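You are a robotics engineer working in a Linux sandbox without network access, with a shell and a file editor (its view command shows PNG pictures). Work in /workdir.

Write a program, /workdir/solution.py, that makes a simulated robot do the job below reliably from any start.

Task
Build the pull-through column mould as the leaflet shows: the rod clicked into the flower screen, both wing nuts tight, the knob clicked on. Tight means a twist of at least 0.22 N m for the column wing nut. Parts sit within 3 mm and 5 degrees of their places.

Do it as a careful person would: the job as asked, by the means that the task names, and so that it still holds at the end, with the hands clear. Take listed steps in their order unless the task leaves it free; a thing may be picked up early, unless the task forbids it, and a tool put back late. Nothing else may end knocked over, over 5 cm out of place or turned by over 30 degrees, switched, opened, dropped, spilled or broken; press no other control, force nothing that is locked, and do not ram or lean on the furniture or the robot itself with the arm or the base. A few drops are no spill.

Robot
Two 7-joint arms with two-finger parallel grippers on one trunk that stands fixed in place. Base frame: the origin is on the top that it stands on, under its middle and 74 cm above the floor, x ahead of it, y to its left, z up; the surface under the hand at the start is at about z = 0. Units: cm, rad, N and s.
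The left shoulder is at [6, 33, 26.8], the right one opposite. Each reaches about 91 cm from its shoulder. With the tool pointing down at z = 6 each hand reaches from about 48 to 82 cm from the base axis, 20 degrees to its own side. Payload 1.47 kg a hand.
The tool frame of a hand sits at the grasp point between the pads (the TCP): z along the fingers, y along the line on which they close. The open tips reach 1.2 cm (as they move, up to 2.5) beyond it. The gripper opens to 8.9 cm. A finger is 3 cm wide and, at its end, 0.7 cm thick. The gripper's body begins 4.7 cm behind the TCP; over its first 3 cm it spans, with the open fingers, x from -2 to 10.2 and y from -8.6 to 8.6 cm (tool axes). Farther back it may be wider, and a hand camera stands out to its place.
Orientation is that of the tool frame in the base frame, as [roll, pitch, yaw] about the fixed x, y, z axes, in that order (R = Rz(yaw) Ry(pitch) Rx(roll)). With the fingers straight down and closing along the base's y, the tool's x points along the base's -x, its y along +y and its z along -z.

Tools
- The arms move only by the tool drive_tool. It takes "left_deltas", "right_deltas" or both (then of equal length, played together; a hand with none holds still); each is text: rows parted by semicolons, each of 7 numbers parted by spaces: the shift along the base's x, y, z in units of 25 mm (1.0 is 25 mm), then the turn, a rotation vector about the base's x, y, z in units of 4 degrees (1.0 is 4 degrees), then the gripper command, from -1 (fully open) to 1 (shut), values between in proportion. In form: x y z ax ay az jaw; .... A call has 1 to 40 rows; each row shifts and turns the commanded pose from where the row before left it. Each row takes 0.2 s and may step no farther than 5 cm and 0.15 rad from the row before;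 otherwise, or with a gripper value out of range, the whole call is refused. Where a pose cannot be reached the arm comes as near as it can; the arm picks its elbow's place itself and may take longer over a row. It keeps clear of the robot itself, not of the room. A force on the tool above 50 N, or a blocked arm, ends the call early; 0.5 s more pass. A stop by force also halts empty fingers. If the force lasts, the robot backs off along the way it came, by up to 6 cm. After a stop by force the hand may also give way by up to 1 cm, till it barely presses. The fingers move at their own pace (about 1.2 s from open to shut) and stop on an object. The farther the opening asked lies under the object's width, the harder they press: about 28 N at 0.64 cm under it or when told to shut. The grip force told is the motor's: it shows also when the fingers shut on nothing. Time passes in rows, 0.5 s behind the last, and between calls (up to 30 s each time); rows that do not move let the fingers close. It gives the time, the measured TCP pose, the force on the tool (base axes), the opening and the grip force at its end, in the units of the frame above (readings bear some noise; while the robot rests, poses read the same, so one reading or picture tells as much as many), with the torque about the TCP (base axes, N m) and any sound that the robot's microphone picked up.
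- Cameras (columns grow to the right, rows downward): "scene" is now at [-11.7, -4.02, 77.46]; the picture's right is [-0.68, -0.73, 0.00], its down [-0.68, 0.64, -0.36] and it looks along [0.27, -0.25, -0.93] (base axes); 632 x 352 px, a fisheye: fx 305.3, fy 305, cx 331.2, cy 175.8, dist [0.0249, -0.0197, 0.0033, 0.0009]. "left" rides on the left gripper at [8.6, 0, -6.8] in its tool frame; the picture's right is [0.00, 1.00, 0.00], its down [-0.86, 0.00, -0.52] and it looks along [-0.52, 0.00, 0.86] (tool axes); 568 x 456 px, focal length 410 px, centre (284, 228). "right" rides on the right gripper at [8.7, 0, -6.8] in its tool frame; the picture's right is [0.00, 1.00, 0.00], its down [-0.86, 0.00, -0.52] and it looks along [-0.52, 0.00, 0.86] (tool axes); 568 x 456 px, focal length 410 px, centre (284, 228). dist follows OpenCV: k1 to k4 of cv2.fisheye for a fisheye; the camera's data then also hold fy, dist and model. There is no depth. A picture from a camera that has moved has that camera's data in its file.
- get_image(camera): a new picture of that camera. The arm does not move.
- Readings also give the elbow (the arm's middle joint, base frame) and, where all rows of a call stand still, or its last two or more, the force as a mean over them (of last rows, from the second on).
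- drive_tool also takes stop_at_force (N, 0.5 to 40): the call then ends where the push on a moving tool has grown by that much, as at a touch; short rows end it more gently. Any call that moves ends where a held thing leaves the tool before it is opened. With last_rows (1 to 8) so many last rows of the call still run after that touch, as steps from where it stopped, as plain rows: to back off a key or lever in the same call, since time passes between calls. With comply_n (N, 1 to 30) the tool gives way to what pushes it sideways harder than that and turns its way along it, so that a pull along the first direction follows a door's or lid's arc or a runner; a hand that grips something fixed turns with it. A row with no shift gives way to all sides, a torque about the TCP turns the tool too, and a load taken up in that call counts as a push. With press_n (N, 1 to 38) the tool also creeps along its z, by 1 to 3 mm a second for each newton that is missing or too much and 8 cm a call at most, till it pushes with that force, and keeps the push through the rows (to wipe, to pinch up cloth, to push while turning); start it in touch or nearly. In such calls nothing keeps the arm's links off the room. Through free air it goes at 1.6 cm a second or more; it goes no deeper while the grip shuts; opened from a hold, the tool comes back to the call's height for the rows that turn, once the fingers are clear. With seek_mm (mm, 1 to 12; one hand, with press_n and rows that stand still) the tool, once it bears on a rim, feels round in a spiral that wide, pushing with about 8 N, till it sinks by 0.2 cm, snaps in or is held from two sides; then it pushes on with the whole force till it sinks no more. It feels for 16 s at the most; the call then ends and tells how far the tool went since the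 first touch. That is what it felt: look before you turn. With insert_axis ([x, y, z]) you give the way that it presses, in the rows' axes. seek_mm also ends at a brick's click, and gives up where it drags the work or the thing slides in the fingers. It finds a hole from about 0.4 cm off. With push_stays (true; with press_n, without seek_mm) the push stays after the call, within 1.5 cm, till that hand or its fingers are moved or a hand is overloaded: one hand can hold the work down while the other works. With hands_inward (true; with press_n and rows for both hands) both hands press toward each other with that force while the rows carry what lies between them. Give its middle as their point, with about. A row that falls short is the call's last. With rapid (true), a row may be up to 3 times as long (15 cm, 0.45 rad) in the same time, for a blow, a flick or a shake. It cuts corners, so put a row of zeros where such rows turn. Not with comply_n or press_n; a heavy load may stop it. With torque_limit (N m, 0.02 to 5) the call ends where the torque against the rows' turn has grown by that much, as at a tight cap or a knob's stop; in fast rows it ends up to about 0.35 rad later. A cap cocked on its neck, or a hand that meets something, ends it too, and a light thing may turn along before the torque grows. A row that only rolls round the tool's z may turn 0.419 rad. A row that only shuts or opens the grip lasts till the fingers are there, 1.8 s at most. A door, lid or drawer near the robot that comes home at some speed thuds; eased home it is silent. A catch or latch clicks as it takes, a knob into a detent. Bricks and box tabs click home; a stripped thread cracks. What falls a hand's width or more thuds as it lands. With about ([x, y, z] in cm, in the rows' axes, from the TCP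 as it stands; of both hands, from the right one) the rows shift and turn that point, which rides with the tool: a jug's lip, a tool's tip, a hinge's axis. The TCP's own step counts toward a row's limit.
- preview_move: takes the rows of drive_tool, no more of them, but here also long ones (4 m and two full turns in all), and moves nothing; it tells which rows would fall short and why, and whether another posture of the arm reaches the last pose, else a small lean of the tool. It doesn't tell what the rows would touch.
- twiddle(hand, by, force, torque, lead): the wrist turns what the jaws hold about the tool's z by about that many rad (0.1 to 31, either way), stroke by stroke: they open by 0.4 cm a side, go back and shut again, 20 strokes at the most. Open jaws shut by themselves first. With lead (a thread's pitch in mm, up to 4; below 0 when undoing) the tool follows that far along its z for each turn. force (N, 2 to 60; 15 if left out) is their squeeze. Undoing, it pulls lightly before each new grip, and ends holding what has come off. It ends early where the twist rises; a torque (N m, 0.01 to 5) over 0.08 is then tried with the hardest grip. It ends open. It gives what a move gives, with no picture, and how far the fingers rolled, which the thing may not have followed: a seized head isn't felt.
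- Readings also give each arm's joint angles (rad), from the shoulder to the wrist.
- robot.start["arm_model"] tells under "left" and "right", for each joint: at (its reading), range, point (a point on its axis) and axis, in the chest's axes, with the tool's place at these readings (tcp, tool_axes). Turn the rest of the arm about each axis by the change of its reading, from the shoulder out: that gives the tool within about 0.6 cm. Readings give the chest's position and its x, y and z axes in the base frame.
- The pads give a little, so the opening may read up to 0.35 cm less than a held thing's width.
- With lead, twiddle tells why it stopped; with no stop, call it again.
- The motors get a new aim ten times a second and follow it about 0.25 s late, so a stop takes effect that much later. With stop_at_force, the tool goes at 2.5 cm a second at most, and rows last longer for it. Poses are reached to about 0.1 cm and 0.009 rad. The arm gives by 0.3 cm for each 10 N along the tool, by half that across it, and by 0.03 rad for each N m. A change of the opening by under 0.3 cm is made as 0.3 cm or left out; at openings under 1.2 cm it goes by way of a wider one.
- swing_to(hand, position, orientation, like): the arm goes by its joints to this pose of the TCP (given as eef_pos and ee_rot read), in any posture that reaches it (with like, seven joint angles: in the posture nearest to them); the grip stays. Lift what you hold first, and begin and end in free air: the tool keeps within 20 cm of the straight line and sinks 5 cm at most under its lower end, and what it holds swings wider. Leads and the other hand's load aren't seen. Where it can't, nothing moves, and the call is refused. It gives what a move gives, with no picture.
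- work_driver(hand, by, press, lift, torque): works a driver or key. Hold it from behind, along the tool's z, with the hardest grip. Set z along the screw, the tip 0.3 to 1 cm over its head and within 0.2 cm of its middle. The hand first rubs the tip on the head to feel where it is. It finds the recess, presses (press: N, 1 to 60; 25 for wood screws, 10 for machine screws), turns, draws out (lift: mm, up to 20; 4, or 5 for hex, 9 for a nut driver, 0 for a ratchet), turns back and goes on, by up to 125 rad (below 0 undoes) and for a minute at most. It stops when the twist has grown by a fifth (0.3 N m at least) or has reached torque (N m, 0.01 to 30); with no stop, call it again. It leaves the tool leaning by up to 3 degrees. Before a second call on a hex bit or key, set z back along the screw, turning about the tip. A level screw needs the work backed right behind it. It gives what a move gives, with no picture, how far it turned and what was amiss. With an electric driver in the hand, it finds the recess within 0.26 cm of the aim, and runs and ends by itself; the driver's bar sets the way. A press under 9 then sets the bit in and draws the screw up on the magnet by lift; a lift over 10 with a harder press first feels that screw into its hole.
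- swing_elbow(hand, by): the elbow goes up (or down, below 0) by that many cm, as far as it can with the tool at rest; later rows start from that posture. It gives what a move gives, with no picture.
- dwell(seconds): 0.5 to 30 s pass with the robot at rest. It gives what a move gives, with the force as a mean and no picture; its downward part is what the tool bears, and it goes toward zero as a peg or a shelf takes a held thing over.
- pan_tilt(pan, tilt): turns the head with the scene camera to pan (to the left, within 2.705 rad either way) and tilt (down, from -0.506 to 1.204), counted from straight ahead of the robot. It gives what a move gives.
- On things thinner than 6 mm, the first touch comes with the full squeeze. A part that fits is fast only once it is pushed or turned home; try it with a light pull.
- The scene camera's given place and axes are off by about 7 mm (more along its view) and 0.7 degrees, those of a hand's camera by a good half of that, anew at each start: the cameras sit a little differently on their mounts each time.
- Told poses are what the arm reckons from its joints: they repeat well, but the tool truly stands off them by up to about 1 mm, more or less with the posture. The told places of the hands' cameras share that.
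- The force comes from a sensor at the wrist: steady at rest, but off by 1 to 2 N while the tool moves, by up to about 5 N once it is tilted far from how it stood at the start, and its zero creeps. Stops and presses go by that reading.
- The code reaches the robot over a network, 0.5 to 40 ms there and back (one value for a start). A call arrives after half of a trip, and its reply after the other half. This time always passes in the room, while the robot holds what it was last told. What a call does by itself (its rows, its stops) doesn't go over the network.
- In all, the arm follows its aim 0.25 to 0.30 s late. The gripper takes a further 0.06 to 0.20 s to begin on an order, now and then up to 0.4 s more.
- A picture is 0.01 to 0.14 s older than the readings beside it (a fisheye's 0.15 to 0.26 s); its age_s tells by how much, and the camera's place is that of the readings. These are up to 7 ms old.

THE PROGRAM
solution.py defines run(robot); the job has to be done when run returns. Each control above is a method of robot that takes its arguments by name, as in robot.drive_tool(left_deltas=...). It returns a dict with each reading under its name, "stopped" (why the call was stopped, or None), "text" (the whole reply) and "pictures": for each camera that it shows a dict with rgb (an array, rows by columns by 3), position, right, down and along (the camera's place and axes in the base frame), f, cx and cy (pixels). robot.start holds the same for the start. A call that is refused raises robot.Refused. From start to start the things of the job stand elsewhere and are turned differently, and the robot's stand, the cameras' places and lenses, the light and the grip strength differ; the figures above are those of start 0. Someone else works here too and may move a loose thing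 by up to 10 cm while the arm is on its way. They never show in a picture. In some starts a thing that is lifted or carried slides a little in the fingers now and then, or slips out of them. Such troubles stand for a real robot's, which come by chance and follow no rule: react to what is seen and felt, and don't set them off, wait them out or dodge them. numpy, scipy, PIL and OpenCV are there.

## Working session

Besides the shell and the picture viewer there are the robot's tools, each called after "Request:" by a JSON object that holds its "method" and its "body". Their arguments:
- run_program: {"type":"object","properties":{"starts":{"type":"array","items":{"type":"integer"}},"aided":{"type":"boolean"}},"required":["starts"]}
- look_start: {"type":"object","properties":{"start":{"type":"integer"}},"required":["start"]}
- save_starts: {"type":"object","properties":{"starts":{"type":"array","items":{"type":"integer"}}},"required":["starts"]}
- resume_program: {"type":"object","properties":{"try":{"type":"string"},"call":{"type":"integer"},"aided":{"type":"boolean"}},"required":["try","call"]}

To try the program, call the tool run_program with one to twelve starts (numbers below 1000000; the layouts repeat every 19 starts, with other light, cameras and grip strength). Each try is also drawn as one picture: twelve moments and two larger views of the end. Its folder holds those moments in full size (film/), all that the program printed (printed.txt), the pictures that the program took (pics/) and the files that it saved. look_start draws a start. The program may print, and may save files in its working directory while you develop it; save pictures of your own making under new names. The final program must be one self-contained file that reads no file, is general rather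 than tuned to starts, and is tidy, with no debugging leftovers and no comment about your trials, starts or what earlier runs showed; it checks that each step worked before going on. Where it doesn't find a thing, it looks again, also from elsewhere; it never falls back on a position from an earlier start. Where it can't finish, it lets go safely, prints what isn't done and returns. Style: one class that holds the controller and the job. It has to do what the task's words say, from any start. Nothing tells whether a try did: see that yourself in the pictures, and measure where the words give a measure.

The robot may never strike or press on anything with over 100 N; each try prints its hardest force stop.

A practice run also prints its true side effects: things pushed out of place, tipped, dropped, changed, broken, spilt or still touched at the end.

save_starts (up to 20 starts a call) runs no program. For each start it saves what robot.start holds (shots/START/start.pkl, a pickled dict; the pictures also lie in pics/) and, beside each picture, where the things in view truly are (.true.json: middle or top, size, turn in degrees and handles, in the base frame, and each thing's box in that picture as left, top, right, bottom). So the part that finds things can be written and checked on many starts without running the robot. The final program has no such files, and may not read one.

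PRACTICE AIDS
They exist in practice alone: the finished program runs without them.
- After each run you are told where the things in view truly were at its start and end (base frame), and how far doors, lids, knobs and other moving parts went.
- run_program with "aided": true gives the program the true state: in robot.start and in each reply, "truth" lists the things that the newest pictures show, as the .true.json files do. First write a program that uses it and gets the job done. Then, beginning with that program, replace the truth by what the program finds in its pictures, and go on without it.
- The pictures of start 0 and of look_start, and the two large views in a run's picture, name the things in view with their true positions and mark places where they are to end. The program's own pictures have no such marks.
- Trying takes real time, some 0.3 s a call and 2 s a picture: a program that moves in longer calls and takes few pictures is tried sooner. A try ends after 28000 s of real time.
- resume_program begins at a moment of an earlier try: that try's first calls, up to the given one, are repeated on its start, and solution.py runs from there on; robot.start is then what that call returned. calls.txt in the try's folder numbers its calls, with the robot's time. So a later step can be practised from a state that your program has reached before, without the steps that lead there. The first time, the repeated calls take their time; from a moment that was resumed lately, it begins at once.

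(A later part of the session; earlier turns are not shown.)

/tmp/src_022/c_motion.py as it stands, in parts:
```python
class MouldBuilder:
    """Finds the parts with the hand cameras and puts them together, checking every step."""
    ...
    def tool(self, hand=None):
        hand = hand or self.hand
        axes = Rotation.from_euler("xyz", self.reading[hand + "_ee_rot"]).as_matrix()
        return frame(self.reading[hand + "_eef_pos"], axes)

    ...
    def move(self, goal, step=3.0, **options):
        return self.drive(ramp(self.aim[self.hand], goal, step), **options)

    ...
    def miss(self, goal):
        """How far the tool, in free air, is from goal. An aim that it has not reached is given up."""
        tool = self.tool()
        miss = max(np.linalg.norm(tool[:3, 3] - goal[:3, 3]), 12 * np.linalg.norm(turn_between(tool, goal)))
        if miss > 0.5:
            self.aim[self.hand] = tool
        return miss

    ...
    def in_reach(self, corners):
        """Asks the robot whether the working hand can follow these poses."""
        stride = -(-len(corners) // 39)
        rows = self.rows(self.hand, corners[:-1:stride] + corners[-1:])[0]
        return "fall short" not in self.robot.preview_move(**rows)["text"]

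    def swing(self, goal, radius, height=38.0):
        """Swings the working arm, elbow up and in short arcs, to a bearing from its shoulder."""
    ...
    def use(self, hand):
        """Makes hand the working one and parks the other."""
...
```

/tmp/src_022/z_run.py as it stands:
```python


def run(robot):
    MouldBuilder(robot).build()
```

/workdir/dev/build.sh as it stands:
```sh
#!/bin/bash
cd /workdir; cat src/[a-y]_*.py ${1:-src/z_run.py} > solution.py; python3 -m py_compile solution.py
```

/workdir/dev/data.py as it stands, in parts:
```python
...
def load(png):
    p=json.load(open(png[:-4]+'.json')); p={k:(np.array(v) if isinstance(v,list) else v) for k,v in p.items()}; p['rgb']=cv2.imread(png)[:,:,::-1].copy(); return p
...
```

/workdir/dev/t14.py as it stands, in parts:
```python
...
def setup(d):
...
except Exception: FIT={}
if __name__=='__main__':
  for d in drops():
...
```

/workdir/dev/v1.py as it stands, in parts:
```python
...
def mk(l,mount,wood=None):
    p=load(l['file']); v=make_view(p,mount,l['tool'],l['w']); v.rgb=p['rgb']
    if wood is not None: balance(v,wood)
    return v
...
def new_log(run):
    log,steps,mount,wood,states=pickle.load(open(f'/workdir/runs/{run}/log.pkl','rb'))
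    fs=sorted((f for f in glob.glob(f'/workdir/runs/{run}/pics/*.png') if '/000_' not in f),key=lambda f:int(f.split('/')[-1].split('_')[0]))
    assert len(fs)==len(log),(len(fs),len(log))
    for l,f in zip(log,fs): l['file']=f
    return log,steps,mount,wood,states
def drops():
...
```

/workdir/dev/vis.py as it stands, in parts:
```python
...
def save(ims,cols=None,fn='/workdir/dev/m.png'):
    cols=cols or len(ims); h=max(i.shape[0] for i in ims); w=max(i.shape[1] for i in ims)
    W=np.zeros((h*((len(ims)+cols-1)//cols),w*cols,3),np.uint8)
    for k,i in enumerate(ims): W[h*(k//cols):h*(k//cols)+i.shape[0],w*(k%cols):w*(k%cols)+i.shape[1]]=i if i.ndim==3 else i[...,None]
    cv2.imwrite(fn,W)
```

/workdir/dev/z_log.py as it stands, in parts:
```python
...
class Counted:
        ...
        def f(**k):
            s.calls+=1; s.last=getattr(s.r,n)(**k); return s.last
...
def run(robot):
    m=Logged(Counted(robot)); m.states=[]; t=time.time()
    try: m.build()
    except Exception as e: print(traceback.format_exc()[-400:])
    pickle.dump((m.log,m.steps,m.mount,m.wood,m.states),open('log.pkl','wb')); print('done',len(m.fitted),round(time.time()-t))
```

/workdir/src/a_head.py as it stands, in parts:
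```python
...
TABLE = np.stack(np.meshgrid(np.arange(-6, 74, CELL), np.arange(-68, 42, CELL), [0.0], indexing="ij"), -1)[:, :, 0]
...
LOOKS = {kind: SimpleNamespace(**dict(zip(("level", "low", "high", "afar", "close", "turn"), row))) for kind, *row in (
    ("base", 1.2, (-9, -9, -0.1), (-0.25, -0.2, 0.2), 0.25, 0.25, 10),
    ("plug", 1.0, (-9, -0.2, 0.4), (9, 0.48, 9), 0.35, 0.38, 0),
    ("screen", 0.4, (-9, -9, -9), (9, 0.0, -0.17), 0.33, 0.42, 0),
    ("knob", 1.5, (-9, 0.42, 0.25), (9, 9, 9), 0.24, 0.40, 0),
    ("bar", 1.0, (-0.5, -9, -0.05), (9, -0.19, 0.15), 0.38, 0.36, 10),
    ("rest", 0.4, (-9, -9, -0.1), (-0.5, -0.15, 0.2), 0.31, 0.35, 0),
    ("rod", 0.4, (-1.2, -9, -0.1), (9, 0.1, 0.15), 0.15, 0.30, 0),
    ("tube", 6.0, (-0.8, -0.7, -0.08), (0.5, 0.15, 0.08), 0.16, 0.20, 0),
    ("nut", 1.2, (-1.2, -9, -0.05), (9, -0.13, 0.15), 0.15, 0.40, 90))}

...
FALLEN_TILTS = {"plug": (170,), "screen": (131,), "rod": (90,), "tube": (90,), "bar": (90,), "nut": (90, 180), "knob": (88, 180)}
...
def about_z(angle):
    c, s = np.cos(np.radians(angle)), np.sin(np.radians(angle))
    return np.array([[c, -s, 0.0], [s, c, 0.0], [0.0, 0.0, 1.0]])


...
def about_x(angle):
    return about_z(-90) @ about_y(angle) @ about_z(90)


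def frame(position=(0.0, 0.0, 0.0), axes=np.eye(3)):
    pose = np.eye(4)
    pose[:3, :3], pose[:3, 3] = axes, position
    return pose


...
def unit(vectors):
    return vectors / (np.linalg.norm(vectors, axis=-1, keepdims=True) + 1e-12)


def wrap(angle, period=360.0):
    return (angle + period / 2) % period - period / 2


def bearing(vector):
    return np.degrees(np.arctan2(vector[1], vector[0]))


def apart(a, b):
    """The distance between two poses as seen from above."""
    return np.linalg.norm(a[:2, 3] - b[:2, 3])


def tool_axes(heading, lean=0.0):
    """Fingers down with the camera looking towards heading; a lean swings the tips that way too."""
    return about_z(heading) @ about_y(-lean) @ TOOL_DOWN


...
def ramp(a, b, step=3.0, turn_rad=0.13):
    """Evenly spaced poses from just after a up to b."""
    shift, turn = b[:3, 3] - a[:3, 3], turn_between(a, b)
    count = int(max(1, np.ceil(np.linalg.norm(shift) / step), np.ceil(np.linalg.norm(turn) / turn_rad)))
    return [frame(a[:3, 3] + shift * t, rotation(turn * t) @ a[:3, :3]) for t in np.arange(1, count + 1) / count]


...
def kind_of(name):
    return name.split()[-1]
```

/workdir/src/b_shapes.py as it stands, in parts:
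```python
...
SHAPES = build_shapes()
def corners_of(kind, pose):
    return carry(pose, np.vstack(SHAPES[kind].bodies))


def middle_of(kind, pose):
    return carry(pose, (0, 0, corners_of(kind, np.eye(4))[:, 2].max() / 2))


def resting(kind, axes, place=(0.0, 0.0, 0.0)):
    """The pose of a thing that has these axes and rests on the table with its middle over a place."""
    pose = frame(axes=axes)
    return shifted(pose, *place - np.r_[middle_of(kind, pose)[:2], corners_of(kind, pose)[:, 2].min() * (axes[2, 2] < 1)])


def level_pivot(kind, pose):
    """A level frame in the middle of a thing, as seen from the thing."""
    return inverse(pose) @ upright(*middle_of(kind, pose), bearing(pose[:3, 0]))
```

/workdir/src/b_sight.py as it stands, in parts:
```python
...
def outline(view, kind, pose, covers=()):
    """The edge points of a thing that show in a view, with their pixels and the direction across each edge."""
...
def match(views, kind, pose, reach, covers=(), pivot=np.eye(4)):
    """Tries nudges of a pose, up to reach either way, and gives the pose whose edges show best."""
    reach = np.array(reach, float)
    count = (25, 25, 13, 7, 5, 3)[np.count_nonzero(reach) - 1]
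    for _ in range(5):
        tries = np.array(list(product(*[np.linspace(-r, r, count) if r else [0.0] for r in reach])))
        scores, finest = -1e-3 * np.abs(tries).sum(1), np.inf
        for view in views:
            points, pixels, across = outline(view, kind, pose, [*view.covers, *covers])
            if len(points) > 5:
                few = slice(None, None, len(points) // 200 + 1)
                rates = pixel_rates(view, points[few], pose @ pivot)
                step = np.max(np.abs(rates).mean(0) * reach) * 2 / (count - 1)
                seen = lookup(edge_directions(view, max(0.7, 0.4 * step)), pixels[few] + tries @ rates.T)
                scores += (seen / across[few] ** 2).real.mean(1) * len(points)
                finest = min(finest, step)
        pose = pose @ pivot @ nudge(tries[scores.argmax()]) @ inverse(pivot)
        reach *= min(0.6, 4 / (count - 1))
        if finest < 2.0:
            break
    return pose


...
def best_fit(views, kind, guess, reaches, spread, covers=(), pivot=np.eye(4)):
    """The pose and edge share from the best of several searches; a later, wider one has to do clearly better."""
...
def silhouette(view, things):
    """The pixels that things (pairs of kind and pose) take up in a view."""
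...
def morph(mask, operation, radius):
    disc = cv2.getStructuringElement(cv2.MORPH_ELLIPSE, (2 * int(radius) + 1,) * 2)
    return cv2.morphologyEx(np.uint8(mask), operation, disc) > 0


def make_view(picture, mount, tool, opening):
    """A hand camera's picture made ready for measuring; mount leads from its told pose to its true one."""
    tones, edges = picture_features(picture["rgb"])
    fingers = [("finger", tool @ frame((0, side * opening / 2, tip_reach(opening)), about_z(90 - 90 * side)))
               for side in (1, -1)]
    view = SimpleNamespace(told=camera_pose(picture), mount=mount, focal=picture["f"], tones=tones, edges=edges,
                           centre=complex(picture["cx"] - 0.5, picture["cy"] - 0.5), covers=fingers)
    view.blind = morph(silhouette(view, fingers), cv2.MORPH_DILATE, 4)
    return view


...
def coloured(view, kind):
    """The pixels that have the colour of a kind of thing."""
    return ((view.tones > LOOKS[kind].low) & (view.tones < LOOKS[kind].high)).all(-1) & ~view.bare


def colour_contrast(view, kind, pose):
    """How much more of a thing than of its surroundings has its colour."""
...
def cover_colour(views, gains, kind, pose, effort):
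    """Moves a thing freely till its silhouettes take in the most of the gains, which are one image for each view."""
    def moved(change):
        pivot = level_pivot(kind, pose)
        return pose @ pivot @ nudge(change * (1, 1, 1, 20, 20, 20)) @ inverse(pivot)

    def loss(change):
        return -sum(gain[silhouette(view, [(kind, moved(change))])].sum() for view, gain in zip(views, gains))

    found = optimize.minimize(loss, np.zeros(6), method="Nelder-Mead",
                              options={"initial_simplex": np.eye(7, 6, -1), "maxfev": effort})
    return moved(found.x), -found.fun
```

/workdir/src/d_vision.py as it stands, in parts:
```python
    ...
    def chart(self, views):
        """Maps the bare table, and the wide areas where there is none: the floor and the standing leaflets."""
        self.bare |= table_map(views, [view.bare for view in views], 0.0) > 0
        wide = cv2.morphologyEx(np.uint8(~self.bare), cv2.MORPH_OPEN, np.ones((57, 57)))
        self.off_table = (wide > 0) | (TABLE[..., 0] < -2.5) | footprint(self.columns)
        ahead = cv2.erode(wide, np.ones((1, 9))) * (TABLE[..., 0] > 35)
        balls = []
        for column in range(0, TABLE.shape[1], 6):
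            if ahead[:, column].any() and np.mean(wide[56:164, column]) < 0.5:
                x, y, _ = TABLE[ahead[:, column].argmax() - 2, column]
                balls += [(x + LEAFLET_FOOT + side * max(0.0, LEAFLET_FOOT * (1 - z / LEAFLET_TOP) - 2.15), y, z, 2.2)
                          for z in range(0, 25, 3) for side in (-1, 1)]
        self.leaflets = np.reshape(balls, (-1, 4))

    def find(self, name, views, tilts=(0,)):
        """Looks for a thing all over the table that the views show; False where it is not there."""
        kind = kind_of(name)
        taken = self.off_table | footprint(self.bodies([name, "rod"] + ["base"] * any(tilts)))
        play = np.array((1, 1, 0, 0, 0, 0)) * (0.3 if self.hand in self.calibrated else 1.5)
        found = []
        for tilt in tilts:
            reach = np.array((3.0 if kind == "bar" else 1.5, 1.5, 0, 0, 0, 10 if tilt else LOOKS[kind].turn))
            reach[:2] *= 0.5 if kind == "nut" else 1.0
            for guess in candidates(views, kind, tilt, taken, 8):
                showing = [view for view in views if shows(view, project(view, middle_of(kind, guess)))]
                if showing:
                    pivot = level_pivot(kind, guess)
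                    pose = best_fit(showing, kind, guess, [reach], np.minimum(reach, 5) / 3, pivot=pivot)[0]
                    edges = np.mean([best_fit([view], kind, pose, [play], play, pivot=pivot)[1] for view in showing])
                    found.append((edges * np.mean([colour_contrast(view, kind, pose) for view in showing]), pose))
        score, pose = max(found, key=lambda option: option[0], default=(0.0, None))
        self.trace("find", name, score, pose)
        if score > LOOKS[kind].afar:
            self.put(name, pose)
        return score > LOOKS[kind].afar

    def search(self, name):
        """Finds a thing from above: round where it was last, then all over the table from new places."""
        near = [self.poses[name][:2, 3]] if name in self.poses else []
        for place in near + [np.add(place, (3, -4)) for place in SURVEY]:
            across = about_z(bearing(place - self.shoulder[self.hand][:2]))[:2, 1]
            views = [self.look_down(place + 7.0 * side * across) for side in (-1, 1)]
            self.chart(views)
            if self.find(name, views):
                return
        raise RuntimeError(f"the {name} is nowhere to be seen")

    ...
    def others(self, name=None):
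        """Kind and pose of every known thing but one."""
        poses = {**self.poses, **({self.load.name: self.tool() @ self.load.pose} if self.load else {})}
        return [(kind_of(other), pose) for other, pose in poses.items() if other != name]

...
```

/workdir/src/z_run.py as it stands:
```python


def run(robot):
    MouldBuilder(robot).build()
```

```bash
cd /workdir && python3 - <<'EOF'
def sub(f,a,b,n=1):
    s=open(f).read(); assert s.count(a)>=1,(f,a); open(f,'w').write(s.replace(a,b) if n==0 else s.replace(a,b,n))
A='src/a_head.py'; S='src/b_sight.py'; H='src/b_shapes.py'; V='src/d_vision.py'
sub(H,'np.vstack(SHAPES[kind].bodies))','np.vstack([(0, 0, 0), *SHAPES[kind].bodies]))')
sub(H,' * (axes[2, 2] < 1)','')
sub(A,'def apart(','''def tilt_of(pose):
    return np.degrees(np.arctan2(np.linalg.norm(pose[:2, 2]), pose[2, 2]))


def apart(''')
sub(V,'    def search(','''    def discount(self, views, name):
        """Counts as bare what the views show of the known things, so that only the one that is sought stands out."""
        for view, thing in product(views, self.others(name)):
            view.bare |= morph(silhouette(view, [thing]), cv2.MORPH_DILATE, 3) & coloured(view, thing[0])

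    def examine(self, name, views):
        """Works out from views all round how a part lies: it may have tipped over, or lean on something."""
        kind, covers, pose = kind_of(name), self.others(name), self.poses[name]
        gains = [np.where(coloured(view, kind), 1.0, -0.5) * ~view.blind for view in views]
        fits = []
        for tilt in (0, *FALLEN_TILTS[kind]):
            turns = range(0, 360, 45 if kind == "knob" else 90) if tilt or LOOKS[kind].turn else (0,)
            guesses = [resting(kind, about_z(bearing(pose[:3, 0]) + turn) @ about_x(tilt), middle_of(kind, pose) * (1, 1, 0))
                       for turn in turns]
            fits += [cover_colour(views, gains, kind, guess, 150) for guess in guesses]
        most = max(gain for _, gain in fits)
        found = []
        for guess, gain in fits:
            if gain > 0.7 * most:
                pivot = level_pivot(kind, guess)
                size = min(10.0, 30 / np.ptp(corners_of(kind, np.eye(4)), axis=0).max())
                pose, share = best_fit(views, kind, guess, [(0.2, 0.2, 0.4, size, size, size)], (0.3, 0.3, 0.5, 5, 5, 5), covers, pivot)
                found.append((share, pose, gain / most, guess))
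        return found

    def search(''')
EOF
cat > dev/t15.py <<'EOF'
from t14 import *
out={}
for d in drops():
    if sys.argv[2:] and not any(a in d.run+d.name for a in sys.argv[2:]): continue
    m=setup(d); V=d.views(); t=time.time(); m.discount(V,d.name)
    ok=m.find(d.name,V[:2],(0,*FALLEN_TILTS[d.kind])); s,p=m.tr[-1][2:4]; note=''
    if not ok or np.linalg.norm((middle_of(d.kind,p)-d.o['centre'])[:2])>3:
        note='MISS'; ok=m.find(d.name,V[2:],(0,*FALLEN_TILTS[d.kind])); 
        if not ok: print(d.run[9:],d.name,'LOST',round(s,2)); continue
    F=sorted(m.examine(d.name,V),key=lambda f:-f[0]); out[d.run,tuple(d.o['centre'])]=F[0][1]
    print(d.run[9:],d.kind,d.o['tilt'],d.o['centre'][2],'|',note,round(s,2),(middle_of(d.kind,F[0][1])-d.o['centre']).round(1),*[f'{tilt_of(f[3]):.0f}>{tilt_of(f[1]):.0f}:{f[0]*100:.0f},{f[2]*100:.0f}' for f in F[:5]],round(time.time()-t),'s')
pickle.dump(out,open(f'/tmp/fit{sys.argv[1]}.pkl','wb'))
EOF
dev/build.sh dev/z_log.py && cd dev && export OMP_NUM_THREADS=1 OPENBLAS_NUM_THREADS=1 && (python3 t15.py 1 start1 start2 > /tmp/o1 & python3 t15.py 2 start3 > /tmp/o2; wait; sort -k2,2 -s /tmp/o1 /tmp/o2)
```

```text
19 bar 0 0.6 |  0.74 [-0.   0.1 -0.1] 7>1:70,100 7>0:69,100 134>136:56,99 137>136:53,98 128>126:42,84 3 s
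20 bar 180 0.6 |  0.67 [0.  0.1 0. ] 173>176:79,98 1>3:67,100 1>2:67,100 140>136:49,99 20>9:45,77 3 s
24 bar 180 0.6 |  0.67 [ 0.1 -0.2  0.1] 1>0:64,100 7>8:63,100 138>136:49,99 141>146:48,98 13>4:37,87 3 s
26 bar 0 0.6 |  0.64 [ 0.2 -8.6 16.5] 65>60:9,87 165>163:8,73 9>6:4,100 3 s
31 bar 166 2.1 |  0.44 [0.1 0.  0. ] 16>13:71,100 16>12:67,100 143>143:56,99 132>130:53,99 117>123:46,89 3 s
34 bar 0 0.6 |  0.71 [-0.   0.   0.1] 3>2:72,100 5>3:72,100 12>5:67,96 134>135:54,98 137>139:48,97 3 s
36 bar 5 2.3 |  0.56 [ 0.1 -0.1 -0. ] 6>5:82,100 7>5:80,100 131>132:58,97 137>131:58,98 3 s
37 bar 90 1.1 |  0.49 [ 0.1 -0.   0. ] 92>90:71,100 89>90:69,100 90>90:53,83 8>8:27,72 7>9:24,72 3 s
19 knob 0 1.4 |  0.57 [-0.  0. -0.] 0>1:82,100 178>178:76,100 179>178:76,99 177>176:75,99 179>178:75,100 5 s
20 knob 89 1.3 |  0.42 [ 0.  -0.  -0.1] 90>89:57,100 93>90:57,100 174>169:44,98 176>166:43,98 175>170:43,98 5 s
24 knob 87 1.3 |  0.37 [-0.1 -0.  -0.3] 84>86:51,99 87>87:50,100 84>86:50,99 151>168:42,96 163>173:41,96 5 s
26 knob 111 3.0 |  0.37 [0.1 0.  0. ] 108>110:61,99 98>110:60,100 91>109:60,100 169>172:49,94 66>56:49,96 5 s
31 knob 89 1.3 |  0.41 [ 0.1  0.  -0.1] 90>89:60,100 93>89:60,100 94>90:59,100 172>168:47,95 173>169:46,95 6 s
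36 knob 87 1.3 |  0.32 [ 0.   0.1 -0.1] 91>88:60,100 91>88:59,100 5>13:50,94 94>85:42,99 173>166:42,93 5 s
37 knob 87 1.3 |  0.43 [ 0.  -0.  -0.1] 86>87:58,100 89>87:57,99 84>88:55,100 144>164:42,96 152>165:42,96 5 s
19 nut 90 0.8 |  0.37 [6.4 2.  8.1] 67>68:21,100 4 s
19 nut 90 0.8 |  0.54 [-0.1  0.1  0. ] 96>96:62,100 77>91:61,97 108>99:61,99 107>99:60,97 108>100:60,99 5 s
20 nut 90 0.8 |  0.5 [0.1 0.  0.1] 96>91:60,99 98>98:59,99 82>92:58,98 85>87:58,100 84>86:57,99 4 s
20 nut 90 0.8 | MISS 0.32 [13.5 40.2 -0.7] 88>80:43,100 93>84:41,99 113>102:37,95 15>26:18,81 122>130:18,75 5 s
24 nut 0 1.0 | MISS 0.19 [-0.  -0.1 -0.1] 2>1:51,100 1>1:51,100 175>165:39,86 166>166:37,88 156>164:34,84 5 s
24 nut 0 1.0 |  0.41 [-0.1  0.1  0.2] 2>4:52,100 1>9:51,99 8>9:50,97 162>160:42,91 173>166:41,90 4 s
26 nut 0 1.0 |  0.44 [ 0.1 -0.  -0.1] 2>2:59,100 4>3:59,100 161>168:45,91 155>169:43,76 173>174:43,91 4 s
26 nut 0 1.0 |  0.33 [ 0.2  0.  -0.1] 1>1:59,99 2>0:58,100 174>162:45,89 175>171:41,87 158>164:41,88 4 s
31 nut 90 0.8 |  0.46 [0. 0. 0.] 98>92:61,99 91>92:61,100 85>88:61,100 88>90:60,99 86>93:60,97 5 s
31 nut 0 1.0 |  0.43 [ 0.1 -0.  -0. ] 2>0:57,100 4>3:57,100 178>178:45,91 177>178:43,91 169>178:43,92 4 s
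34 nut 0 1.0 |  0.37 [ 0.1 -0.1 -0. ] 2>1:52,100 9>2:52,99 3>1:51,100 170>178:38,90 173>178:38,90 4 s
34 nut 90 2.2 |  0.39 [-0.  -0.1  0.1] 96>96:64,100 101>95:64,98 91>93:63,100 98>92:63,98 90>92:62,99 5 s
36 nut 180 1.0 |  0.28 [ 0.  -0.  -0.1] 175>177:55,100 179>179:54,100 177>179:54,99 172>175:52,91 4>4:45,96 4 s
36 nut 75 1.0 |  0.28 [ 0.  -0.1 -0.1] 73>75:55,100 74>79:54,100 69>76:54,100 77>75:54,88 76>80:53,100 5 s
37 nut 90 0.8 |  0.17 [0.2 0.1 0.1] 110>100:57,99 110>101:57,98 99>91:56,100 90>90:55,95 70>81:50,97 4 s
37 nut 90 0.8 |  0.54 [0.1 0.  0.1] 104>96:64,99 92>94:64,99 100>93:63,99 91>93:63,100 96>91:63,97 5 s
19 plug 0 2.9 |  0.8 [-0.1  0.1 -1.4] 179>180:97,100 178>179:97,100 179>179:97,100 179>179:97,100 0>1:85,100 3 s
20 plug 20 2.0 |  0.49 [ 0.   0.5 -1.5] 161>162:85,99 161>162:84,99 165>163:83,99 160>163:83,99 21>21:79,100 2 s
26 plug 0 1.0 |  0.8 [ 0.1  0.  -1.5] 177>179:94,100 178>180:94,100 176>180:94,100 175>180:94,100 4>0:83,100 2 s
31 plug 0 1.0 |  0.71 [ 0.1  0.  -1.6] 172>179:94,100 174>180:94,100 174>180:94,100 173>180:94,100 4>0:82,100 3 s
34 plug 170 1.0 |  0.86 [ 0. -0.  0.] 170>171:95,100 169>171:95,100 169>171:95,100 170>171:95,100 11>9:52,100 2 s
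36 plug 171 1.0 |  0.86 [ 0.  -0.1  0. ] 170>171:94,100 171>171:94,100 171>171:94,100 172>171:94,100 8>10:54,100 2 s
19 rod 90 0.4 |  0.28 [-1.6 -1.7 -0.3] 93>94:54,100 90>90:43,97 2 s
20 rod 90 0.4 |  0.42 [ 0.4  0.1 -0.5] 90>90:67,100 90>90:61,100 2 s
24 rod 90 0.4 |  0.44 [-0.1 -0.2 -0.5] 90>91:59,100 91>90:58,99 2 s
26 rod 103 2.2 | MISS 0.23 [-19.7 -42.2  -2.1] 89>88:44,94 118>118:30,72 92>92:13,100 2 s
31 rod 85 2.0 |  0.19 [ 0.1 -0.1 -0.1] 95>95:66,98 86>85:47,100 2 s
34 rod 90 2.3 | MISS 0.26 [16.4 -0.6  0.5] 88>86:23,100 84>82:9,89 71>71:7,93 2 s
36 rod 90 0.4 |  0.34 [ 0.2 -0.3 -0.4] 90>92:56,100 90>88:41,100 2 s
37 rod 90 0.4 |  0.33 [ 0.2  0.1 -0.2] 89>89:66,100 89>91:61,100 2 s
19 screen 0 1.1 |  0.67 [-0.   0.1 -1.9] 174>178:94,100 175>179:94,100 175>178:94,100 163>176:94,97 3>0:84,100 2 s
20 screen 0 1.1 |  0.64 [ 0.  -0.1 -1.9] 172>178:94,100 175>178:94,100 176>178:94,100 172>177:94,100 4>0:84,100 2 s
26 screen 0 2.5 |  0.6 [ 0.2 -0.  -1.9] 179>179:95,100 170>177:95,99 177>178:95,100 177>179:95,100 2>0:87,100 2 s
31 screen 0 1.1 |  0.63 [ 0.1  0.1 -2. ] 173>178:94,100 175>179:94,100 167>178:94,99 178>179:94,100 3>0:81,100 2 s
34 screen 7 1.4 |  0.68 [ 0.1  0.1 -1.9] 169>174:88,99 174>174:88,100 177>174:88,100 174>174:88,100 6>7:78,100 2 s
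36 screen 131 1.3 |  0.37 [ 0.  -0.1 -0.1] 133>131:82,97 131>131:82,100 45>44:51,94 141>146:41,84 145>147:41,84 2 s
37 screen 131 1.3 |  0.66 [ 0.   0.  -0.1] 132>131:79,97 131>131:79,100 131>131:78,100 133>140:52,91 43>39:42,90 2 s
19 tube 90 2.9 |  0.41 [-0.1  0.  -0.1] 80>90:46,97 90>89:46,100 87>91:46,98 90>91:46,100 108>115:2,87 3 s
20 tube 90 2.9 |  0.41 [ 0.  0. -0.] 91>90:48,100 90>90:48,100 90>90:47,100 79>90:47,97 87>90:47,98 2 s
24 tube 90 4.7 |  0.3 [-0.  -0.1  0. ] 89>90:52,100 90>90:52,99 89>90:52,100 88>90:52,99 91>90:51,100 2 s
26 tube 90 2.9 |  0.44 [ 0.1  0.1 -0. ] 91>90:46,100 91>90:46,100 92>90:46,100 90>90:46,100 89>90:45,100 2 s
31 tube 90 2.9 |  0.39 [ 0.1 -0.  -0. ] 90>90:50,100 90>90:50,100 90>90:50,99 82>90:50,95 88>90:50,94 3 s
34 tube 90 2.9 |  0.41 [ 0. -0. -0.] 90>90:42,100 90>90:42,100 90>90:40,100 90>90:39,100 90>90:39,100 3 s
36 tube 90 2.9 |  0.45 [ 6.9 -0.2 16.6] 97>91:9,100 119>119:7,85 2 s
37 tube 0 7.4 |  0.19 [ 0.   0.1 -0. ] 1>0:62,100 4>0:61,98 2 s
```

```bash
cd /workdir/dev && cat > t13.py <<'EOF'
from t14 import *
log,steps,mount,wood,states=new_log('022_start11')
ims=[]
def row(v,kind):
    a=v.rgb[::-1,::-1,::-1]
    m=np.zeros_like(a); m[...,0]=(~v.bare)[::-1,::-1]*255; m[...,1]=coloured(v,kind)[::-1,::-1]*255
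    t=np.clip(160+v.tones[::-1,::-1]*(80,250,400),0,255).astype(np.uint8)
    return [cv2.resize(x,None,fx=.7,fy=.7,interpolation=cv2.INTER_AREA) for x in (a,m,t[...,1])]
L=[l for l in log if l['t']>199][:1]
for l in L: ims+=row(mk(l,mount['right'],wood['right']),'tube')
for d in drops():
    if (d.run[9:],d.name) in [('26','rod'),('34','rod')]:
        m=setup(d); v=d.views()[0]; m.discount([v],d.name); ims+=row(v,'rod')
save(ims,3)
EOF
python3 t13.py
```

```text
(no output)
```

View /workdir/dev/m.png

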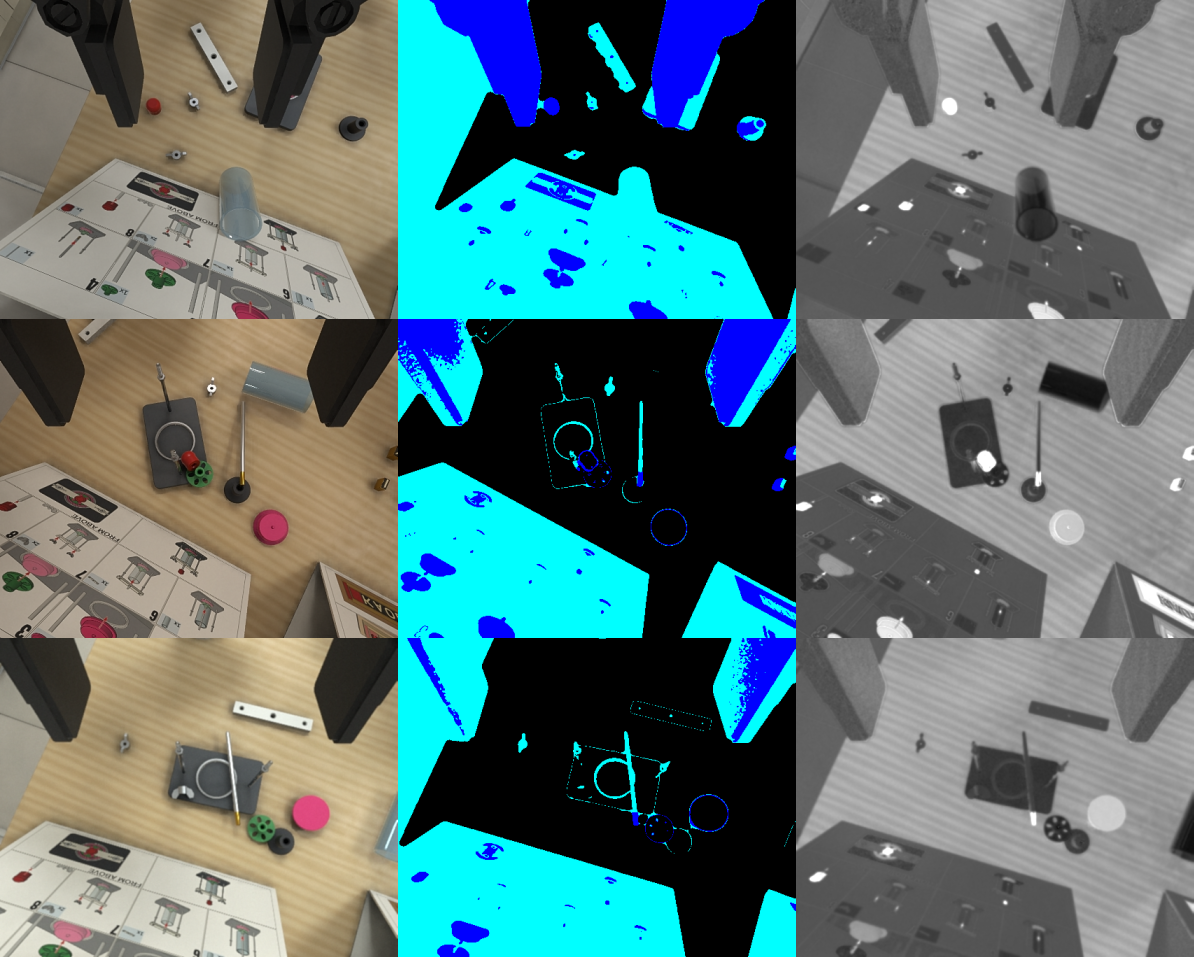

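```bash
cd /workdir && python3 - <<'EOF'
def sub(f,a,b,n=1):
    s=open(f).read(); assert s.count(a)>=1,(f,a); open(f,'w').write(s.replace(a,b) if n==0 else s.replace(a,b,n))
A='src/a_head.py'; S='src/b_sight.py'; H='src/b_shapes.py'; V='src/d_vision.py'
sub(A,'("rod", 0.4, (-1.2, -9, -0.1), (9, 0.1, 0.15), 0.15, 0.30, 0)','("rod", 0.4, (-1.2, -9, -0.4), (9, 9, 0.15), 0.15, 0.30, 0)')
sub(A,'''0.15, 0.40, 90))}''','''0.15, 0.40, 90),
    ("paper", 0.0, (-9, -0.42, -0.05), (9, -0.1, 0.15), 0, 0, 0))}''')
sub(V,'''        for view, thing in product(views, self.others(name)):
            view.bare |= morph(silhouette(view, [thing]), cv2.MORPH_DILATE, 3) & coloured(view, thing[0])
''','''        for view in views:
            for thing in self.others(name):
                view.bare |= morph(silhouette(view, [thing]), cv2.MORPH_DILATE, 3) & coloured(view, thing[0])
            view.bare = morph(view.bare, cv2.MORPH_CLOSE, 1)
            view.bare |= wide_areas(~view.bare, 71) & coloured(view, "paper")
''')
sub(S,'def make_view(','''def wide_areas(mask, size):
    return cv2.morphologyEx(np.uint8(mask), cv2.MORPH_OPEN, np.ones((size, size))) > 0


def make_view(''')
sub(V,'''        wide = cv2.morphologyEx(np.uint8(~self.bare), cv2.MORPH_OPEN, np.ones((57, 57)))
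        self.off_table = (wide > 0) | (TABLE''','''        wide = wide_areas(~self.bare, 57)
        self.off_table = wide | (TABLE''')
sub(V,'cv2.erode(wide, ','cv2.erode(np.uint8(wide), ')
sub(V,'''                    edges = np.mean([best_fit([view], kind, pose, [play], play, pivot=pivot)[1] for view in showing])
                    found.append((edges * np.mean([colour_contrast(view, kind, pose) for view in showing]), pose))
''','''                    fits = [(view, *best_fit([view], kind, pose, [play], play, pivot=pivot)) for view in showing]
                    found.append((np.mean([share * colour_contrast(view, kind, fit) for view, fit, share in fits]), pose))
''')
sub(V,'(0.3 if self.hand in self.calibrated else 1.5)','(0.5 if self.hand in self.calibrated else 1.5)')
sub(S,'''method="Nelder-Mead",
''','''method="Nelder-Mead", bounds=[(-4, 4)] * 6,
''')
sub(V,'''                found.append((share, pose, gain / most, guess))
''','''                edges = sum(len(outline(view, kind, pose, view.covers + covers)[0]) for view in views)
                sunk = corners_of(kind, pose)[:, 2].min() < -0.9
                found.append(((share - 0.25) * edges * (not sunk)/100, pose, share, guess))
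''')
EOF
dev/build.sh dev/z_log.py && cd dev && export OMP_NUM_THREADS=1 OPENBLAS_NUM_THREADS=1 && (python3 t15.py 1 start1 start2 > /tmp/o1 & python3 t15.py 2 start3 > /tmp/o2; wait; sort -k2,2 -s /tmp/o1 /tmp/o2)
```

```text
19 bar 0 0.6 |  0.74 [-0.   0.1 -0.1] 1>2:476,70 9>10:431,68 136>136:236,56 137>136:218,54 130>133:126,41 3 s
20 bar 180 0.6 |  0.68 [ 0. -0.  0.] 1>4:456,67 3>1:453,67 142>138:238,56 142>140:192,50 30>21:0,34 3 s
24 bar 180 0.6 |  0.67 [ 0.1 -0.2  0.1] 1>0:419,64 7>8:413,63 138>136:190,49 141>146:177,48 3 s
26 bar 0 0.6 |  0.65 [ 0.1  0.1 -0.1] 4>3:477,69 3>3:467,68 134>134:242,56 140>136:233,55 151>157:70,35 3 s
31 bar 166 2.1 |  0.51 [0.1 0.  0. ] 17>12:533,74 16>13:477,70 15>12:457,67 129>128:245,56 144>142:244,56 3 s
34 bar 0 0.6 |  0.71 [-0.   0.   0.1] 3>2:500,72 5>3:495,72 134>135:220,54 137>139:176,48 148>149:0,41 3 s
36 bar 5 2.3 |  0.59 [ 0.1 -0.1  0. ] 16>8:569,79 9>6:551,80 142>141:233,56 138>139:220,54 53>50:145,39 3 s
37 bar 90 1.1 |  0.49 [ 0.1 -0.   0. ] 92>90:439,71 89>90:381,69 10>11:-11,24 5>8:-23,23 3 s
19 knob 0 1.4 |  0.57 [-0.1  0.1 -0.5] 179>178:879,76 176>176:877,76 179>178:859,75 177>178:856,75 178>177:855,74 6 s
20 knob 89 1.3 |  0.35 [ 0.  -0.  -0.1] 93>90:524,57 90>89:523,57 174>169:324,44 176>166:317,43 175>170:305,43 6 s
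24 knob 87 1.3 |  0.4 [-0.1 -0.  -0.3] 84>86:419,51 87>87:411,50 84>86:407,50 151>168:304,42 155>165:247,39 6 s
26 knob 111 3.0 |  0.4 [0.1 0.  0. ] 108>110:635,61 98>110:624,60 91>109:598,60 66>56:343,49 169>172:339,49 6 s
31 knob 89 1.3 |  0.41 [ 0.1  0.  -0.1] 90>89:575,60 93>89:566,60 94>90:563,59 172>168:389,47 173>169:360,46 6 s
36 knob 87 1.3 |  0.3 [ 0.   0.1 -0.1] 91>88:592,60 91>88:574,59 94>85:268,42 168>161:262,40 88>77:237,40 6 s
37 knob 87 1.3 |  0.4 [ 0.  -0.  -0.1] 86>87:532,58 89>87:524,57 84>88:497,55 144>164:303,42 152>165:293,42 6 s
19 nut 90 0.8 |  0.34 [0.  0.1 0. ] 78>86:426,58 92>91:421,60 115>102:359,55 111>99:339,54 108>104:316,51 5 s
19 nut 90 0.8 |  0.56 [-0.1  0.1  0. ] 100>95:487,62 96>96:471,62 74>87:443,59 106>97:430,61 68>82:402,55 5 s
20 nut 90 0.8 |  0.49 [0.1 0.  0.1] 78>88:437,58 81>90:435,59 79>88:433,58 97>98:417,59 109>99:396,58 5 s
20 nut 90 0.8 | MISS 0.33 [13.5 40.2 -0.7] 88>80:86,43 97>88:57,38 113>102:55,37 165>169:-0,16 118>119:-0,21 6 s
24 nut 0 1.0 | MISS 0.11 [-0.  -0.1 -0.1] 2>2:337,52 1>1:329,51 175>166:115,37 169>167:110,36 138>146:0,36 6 s
24 nut 0 1.0 |  0.39 [-0.2  0.   0.2] 1>8:390,52 3>4:388,51 174>174:206,42 165>161:204,42 110>100:41,29 5 s
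26 nut 0 1.0 |  0.43 [ 0.1 -0.  -0.1] 7>2:504,59 5>5:475,57 165>168:224,44 175>175:207,42 167>174:204,42 5 s
26 nut 0 1.0 |  0.33 [ 0.2  0.  -0.1] 1>0:498,58 3>1:494,58 170>174:193,41 174>161:189,41 162>169:183,40 5 s
31 nut 90 0.8 |  0.51 [0.1 0.  0. ] 80>90:469,61 92>92:464,61 95>89:464,61 88>91:463,60 80>90:457,60 5 s
31 nut 0 1.0 |  0.43 [ 0.1 -0.  -0. ] 1>2:486,58 2>2:481,57 177>178:230,44 170>176:225,44 174>175:219,43 5 s
34 nut 0 1.0 |  0.38 [ 0.1 -0.1 -0. ] 4>1:394,52 4>4:390,51 19>7:385,51 171>178:165,39 170>176:160,38 5 s
34 nut 90 2.2 |  0.41 [-0.  -0.1  0.1] 105>97:497,65 103>96:493,64 91>92:490,63 80>90:477,61 79>89:469,61 5 s
36 nut 180 1.0 |  0.28 [-0.  -0.1 -0.1] 176>178:348,54 178>179:341,54 5>4:299,45 5>4:291,45 28>22:250,42 5 s
36 nut 75 1.0 |  0.28 [ 0.  -0.1 -0.1] 77>77:416,56 75>76:409,56 76>76:392,54 73>74:391,54 74>79:387,54 5 s
37 nut 90 0.8 |  0.17 [0.2 0.1 0.1] 109>99:400,58 93>92:396,57 99>91:389,56 100>92:374,56 100>92:368,55 5 s
37 nut 90 0.8 |  0.54 [0.1 0.  0.1] 103>95:501,64 90>92:491,63 98>92:486,63 80>91:483,62 106>98:470,63 5 s
19 plug 0 2.9 |  0.8 [-0.   0.1 -0.1] 0>1:1225,85 178>179:775,97 179>180:775,97 179>179:771,97 179>179:761,97 3 s
20 plug 20 2.0 |  0.5 [-0.   0.  -0.1] 21>21:961,79 160>163:0,83 161>162:0,85 161>162:0,84 165>163:0,83 2 s
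26 plug 0 1.0 |  0.81 [ 0.1  0.  -0.2] 4>0:1212,83 177>179:0,94 175>180:0,94 176>180:0,94 178>180:0,94 2 s
31 plug 0 1.0 |  0.76 [ 0.1  0.  -0.2] 4>0:1176,82 173>180:0,94 172>179:0,94 174>180:0,94 174>180:0,94 2 s
34 plug 170 1.0 |  0.87 [ 0. -0.  0.] 170>171:760,95 169>171:759,95 170>171:756,95 169>171:753,95 11>9:559,52 3 s
36 plug 171 1.0 |  0.86 [ 0.  -0.1  0. ] 173>171:755,94 170>170:751,94 172>171:751,94 170>171:751,94 9>10:592,54 3 s
19 rod 90 0.4 |  0.34 [ 0.1 -0.1 -0.2] 90>89:283,60 91>89:149,54 2 s
20 rod 90 0.4 |  0.34 [ 0.1 -0.   0.2] 89>90:208,65 90>89:193,62 2 s
24 rod 90 0.4 |  0.47 [-0.1 -0.2 -0.4] 90>92:181,60 90>88:179,60 2 s
26 rod 103 2.2 |  0.3 [ 0.1  0.  -0.2] 102>103:126,48 79>78:95,39 2 s
31 rod 85 2.0 |  0.3 [ 0.1 -0.1 -0.1] 84>85:206,66 96>95:201,66 2 s
34 rod 90 2.3 |  0.24 [ 0.  -0.1 -0.1] 89>90:238,59 92>91:171,58 2 s
36 rod 90 0.4 |  0.22 [ 0.1  0.  -0.2] 90>90:198,59 90>90:155,56 2 s
37 rod 90 0.4 |  0.38 [ 0.1  0.  -0.1] 90>90:220,68 90>91:206,59 2 s
19 screen 0 1.1 |  0.67 [-0.   0.1 -0.1] 3>0:1005,84 175>178:0,94 163>176:0,94 175>179:0,94 174>178:0,94 2 s
20 screen 0 1.1 |  0.64 [ 0. -0. -0.] 4>0:998,84 172>178:0,94 176>178:0,94 175>178:0,94 172>177:0,94 2 s
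26 screen 0 2.5 |  0.66 [ 0.2  0.  -0.1] 2>0:1039,87 179>179:751,95 177>178:751,95 170>177:750,95 177>179:750,95 2 s
31 screen 0 1.1 |  0.63 [ 0.1  0.1 -0.1] 3>0:1022,81 178>179:0,94 167>178:0,94 173>178:0,94 175>179:0,94 2 s
34 screen 7 1.4 |  0.66 [ 0.  -0.1 -0.1] 6>7:838,78 174>174:0,88 174>174:0,88 168>173:0,88 174>174:0,88 2 s
36 screen 131 1.3 |  0.37 [ 0.  -0.1 -0.1] 131>131:717,82 133>131:715,82 45>44:438,51 141>146:182,41 145>147:181,41 2 s
37 screen 131 1.3 |  0.66 [ 0.  0. -0.] 131>131:671,79 131>131:667,78 132>131:664,79 133>140:310,52 43>39:309,42 2 s
19 tube 90 2.9 |  0.42 [-0.1  0.  -0.1] 90>91:340,46 85>91:336,46 90>89:335,46 79>83:0,27 106>99:0,27 3 s
20 tube 90 2.9 |  0.39 [ 0.  0. -0.] 91>90:379,48 88>90:370,48 89>90:362,47 80>90:318,45 54>57:-0,19 3 s
24 tube 90 4.7 |  0.31 [-0.1 -0.1  0. ] 90>90:456,52 80>90:455,52 89>90:450,51 91>90:449,51 90>90:447,51 3 s
26 tube 90 2.9 |  0.44 [ 0.1  0.1 -0. ] 91>90:319,46 90>90:318,46 91>90:313,46 79>90:308,45 92>90:306,45 2 s
31 tube 90 2.9 |  0.4 [ 0.1 -0.  -0. ] 90>90:436,50 89>90:429,50 89>90:428,50 80>90:373,47 107>100:75,29 3 s
34 tube 90 2.9 |  0.41 [ 0. -0. -0.] 90>90:300,42 90>90:295,42 90>90:246,39 91>90:245,39 80>90:241,39 3 s
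36 tube 90 2.9 |  0.48 [ 0.1 -0.1 -0. ] 90>90:476,53 90>90:474,53 84>90:472,52 90>90:469,52 80>84:160,34 3 s
37 tube 0 7.4 |  0.19 [ 0.   0.1 -0. ] 3>0:603,61 2>0:599,61 170>172:140,34 2 s
```

```bash
cd /workdir/dev && cat fake.py plan.py; cat > t13.py <<'EOF'
from t14 import *
D=[]
for r in sorted(glob.glob('/workdir/runs/02[23]*')):
    steps=pickle.load(open(r+'/log.pkl','rb'))[1]
    D+=[s for s in steps if s['hand']=='right' and s['tool'][2,2]>-.95 and s['tool'][2,3]<38]
print(len(D))
sh=np.array([6,-33,26.8])
for slope in (0,.3,.6,1.):
    E=[]
    for s in D:
        p=s['tool']; along=p[:3,2]; fl=p[:3,3]-24.7*along; o=unit((fl-sh)*(1,1,0))-(0,0,slope); o=unit(o-along*(o@along))
        E.append(wrap(-bearing(o@p[:3,:2])-np.degrees(s['q'][6])))
    print(slope,np.percentile(np.abs(E),[50,90,97,100]))
Q=np.array([s['q'] for s in D]); print(Q.min(0),Q.max(0))
EOF
python3 t13.py
```

```text
import pickle,sys,numpy as np
sys.path.insert(0,'/workdir')
from solution import *
np.set_printoptions(precision=2,suppress=True,linewidth=170)
class Fake:
    class Refused(Exception): pass
    def __init__(s,n): s.start=pickle.load(open(f'/workdir/shots/{n}/start.pkl','rb'))
from v1 import *
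from fake import Fake
import time,os
for n in range(19):
    if not os.path.exists(f'/tmp/state{n}.pkl'): continue
    m=MouldBuilder(Fake(n)); vars(m).update(pickle.load(open(f'/tmp/state{n}.pkl','rb'))); t=time.time()
    for k in STEPS[:3]: m.poses[k]=m.seat(k); m.fitted.append(k)
    balls=m.obstacles(['tube']); out=f'{n:2d}'
    for h in HANDS:
        out+=' '+h[0]+':'
        for lean in TUBE_LEANS:
            G=[g for g in m.grips('tube',False) if g.style[0]==lean]
            c=min(m.strain(h,m.poses['tube']@g.pose,g.opening,balls) for g in G); S=m.seat_turns(h,'tube',G[0].pose)
            out+=f" {lean}[{c:.0f} {S[0][0] if S else np.inf:.0f}/{len(S)}]" if np.isfinite(c) and S else f' {lean}-'
    print(out,round(time.time()-t,1))
454
0 [ 9.51 42.14 50.5  62.56]
0.3 [10.53 47.23 54.08 72.74]
0.6 [10.95 55.96 61.57 83.35]
1.0 [ 13.23  65.92  73.01 118.75]
[-2.11 -2.02 -2.11  1.42 -1.35 -0.35 -2.61] [2.76 1.24 2.2  3.16 1.08 2.3  2.33]
```

```bash
cd /workdir/dev && cat > t13.py <<'EOF'
from t14 import *
sh=np.array([6,-33,26.8])
def line(s):
    p=s['tool']; along=p[:3,2]; fl=p[:3,3]-24.7*along; o0=unit((fl-sh)*(1,1,0)); o=unit(o0-along*(o0@along)); w=fl-7.6*o
    t=np.cross((0,0,1),o0)
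    return f"t{s['t']:.0f} r{np.linalg.norm((p[:3,3]-sh)[:2]):.0f} b{bearing(p[:3,3]-sh):.0f} z{p[2,3]:.0f} out{np.degrees(np.arcsin(along@o0)):.0f} tan{np.degrees(np.arcsin(along@t)):.0f} span{np.linalg.norm(w-sh):.0f} roll{-bearing(o@p[:3,:2]):.0f} q{np.degrees(s['q']).round().astype(int)}"
if __name__=='__main__':
  for r in sorted(glob.glob('/workdir/runs/02[2]*')):
    steps=pickle.load(open(r+'/log.pkl','rb'))[1]; last=None
    for s in steps:
        if s['hand']=='right' and s['tool'][2,3]<20 and any(t[0]=='gap' or t[0]=='check' for t in s.get('trace',[])) and 120<s['t']<260 and (last is None or np.abs(np.subtract(s['q'],last)).max()>.6): print(r[-2:],line(s)); last=s['q']
EOF
python3 t13.py
```

```text
10 t131 r27 b-2 z8 out0 tan-0 span20 roll-70 q[ 50 -39 -59 164 -46  49 -37]
10 t150 r45 b25 z16 out-0 tan-0 span40 roll-4 q[ 63   2 -38 126   2  52  -6]
10 t167 r27 b-2 z20 out0 tan-0 span26 roll4 q[ 37 -48 -34 155 -27  70  29]
10 t181 r35 b28 z17 out25 tan1 span20 roll-3 q[ 51 -37 -30 166 -35  26  21]
10 t205 r27 b-0 z16 out1 tan-25 span21 roll88 q[ 18 -42   0 166 -30  57 100]
10 t220 r22 b-79 z6 out-5 tan9 span17 roll63 q[-32 -60 -73 170 -57  60 104]
10 t252 r28 b-9 z17 out-5 tan9 span27 roll64 q[ 21 -38 -35 155 -12  61  80]
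11 t121 r39 b71 z7 out0 tan-0 span32 roll-4 q[ 67   2   3 145   0  33  -4]
13 t123 r38 b42 z8 out0 tan-0 span31 roll77 q[ 13  -2  29 147   1  35  76]
13 t142 r53 b52 z16 out0 tan-0 span47 roll7 q[ 24  16  30 110 -10  56  14]
13 t171 r50 b75 z17 out25 tan0 span34 roll-0 q[ 32  -3  43 140   6  16  -4]
13 t196 r37 b43 z16 out18 tan-18 span24 roll48 q[  8 -34  45 160  14  25  30]
13 t216 r37 b22 z6 out-4 tan-9 span31 roll117 q[-76 -10 104 146   2  36 114]
13 t245 r36 b46 z17 out5 tan-8 span29 roll56 q[  3 -30  46 149  18  47  39]
16 t129 r38 b38 z8 out1 tan-0 span31 roll7 q[ 19  -1  19 147   1  34   6]
16 t151 r53 b41 z16 out-0 tan0 span48 roll-4 q[ 23  16  20 109  -7  56   1]
16 t178 r59 b53 z17 out25 tan3 span43 roll-9 q[ 29  15  24 120  -7  21  -3]
16 t205 r38 b39 z16 out21 tan-12 span23 roll32 q[ 16 -29  30 162   7  21  22]
16 t240 r46 b1 z6 out10 tan2 span35 roll-10 q[  3  11  -2 139   5  20 -14]
17 t134 r38 b-1 z8 out0 tan-0 span31 roll-71 q[ 32  -3 -33 147  -3  35 -69]
17 t154 r41 b30 z16 out0 tan-0 span36 roll0 q[ 34  -7  -4 136  -1  51   1]
17 t195 r35 b51 z12 out25 tan-3 span18 roll9 q[ 45 -24   7 171  -1   8   9]
t4 t129 r20 b69 z8 out0 tan0 span13 roll-71 q[ 95 -55 -39 179 -39  55 -46]
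t4 t150 r40 b48 z16 out0 tan0 span36 roll3 q[ 84 -10 -35 137  -7  51   8]
t4 t166 r20 b69 z20 out-0 tan0 span22 roll4 q[ 87 -62 -15 165 -13  77  18]
t4 t181 r46 b75 z17 out25 tan-0 span30 roll0 q[ 97 -11 -23 149 -12  16   9]
t4 t210 r20 b66 z16 out-11 tan22 span20 roll-115 q[ 98 -84 -57 167 -33  81 -69]
t4 t231 r29 b-13 z6 out8 tan6 span18 roll-33 q[ 45 -53 -78 167 -72  47  16]
t8 t132 r22 b35 z6 out-0 tan-0 span15 roll5 q[ 35 -36   0 179   0  37   5]
t9 t127 r28 b60 z8 out0 tan1 span21 roll-51 q[ 63 -22  -4 166  -1  35 -50]
t9 t148 r52 b41 z16 out-0 tan-0 span46 roll-4 q[ 45  13  -5 112   1  55  -5]
t9 t164 r28 b60 z20 out-0 tan-0 span27 roll-3 q[ 58 -37   3 154   1  63  -5]
t9 t179 r56 b57 z17 out25 tan1 span40 roll-4 q[ 53   9   4 127   2  19  -5]
t9 t251 r27 b60 z16 out21 tan12 span14 roll-34 q[ 56 -61  -4 180  11  40 -33]
t9 t256 r27 b60 z13 out21 tan13 span12 roll-34 q[ 96 -86 -65 177 -71  64  16]
```

```bash
cd /workdir && cat > dev/z_lean.py <<'EOF'


import pickle
def run(robot):
    m=MouldBuilder(robot); m.hand='left'; m.use('right'); D=[]
    for r in (34,50):
        for roll in (-135,-90,-45,0,90,135):
            for leans in ((-30,-60,-75,-90),(30,45,60,90)):
                try: m.swing(-70,r,34.)
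                except Exception as e: print(str(e)[:80])
                p=m.aim['right'][:3,3].copy()
                m.move(frame(p,tool_axes(-70+180-roll)))
                for lean in leans:
                    g=frame(p-(0,0,10),tool_axes(-70+180-roll,lean)); ok=m.in_reach(ramp(m.aim['right'],g))
                    if not ok: D.append((r,roll,lean,None,None,g)); break
                    m.move(g); D.append((r,roll,lean,m.reading['right_joint angles'],m.reading['right_elbow'],m.tool())); m.miss(g)
                m.move(frame(p,tool_axes(-70+180-roll))); m.miss(m.aim['right'])
    pickle.dump(D,open('lean.pkl','wb'))
EOF
dev/build.sh dev/z_lean.py
```

```text
(no output)
```

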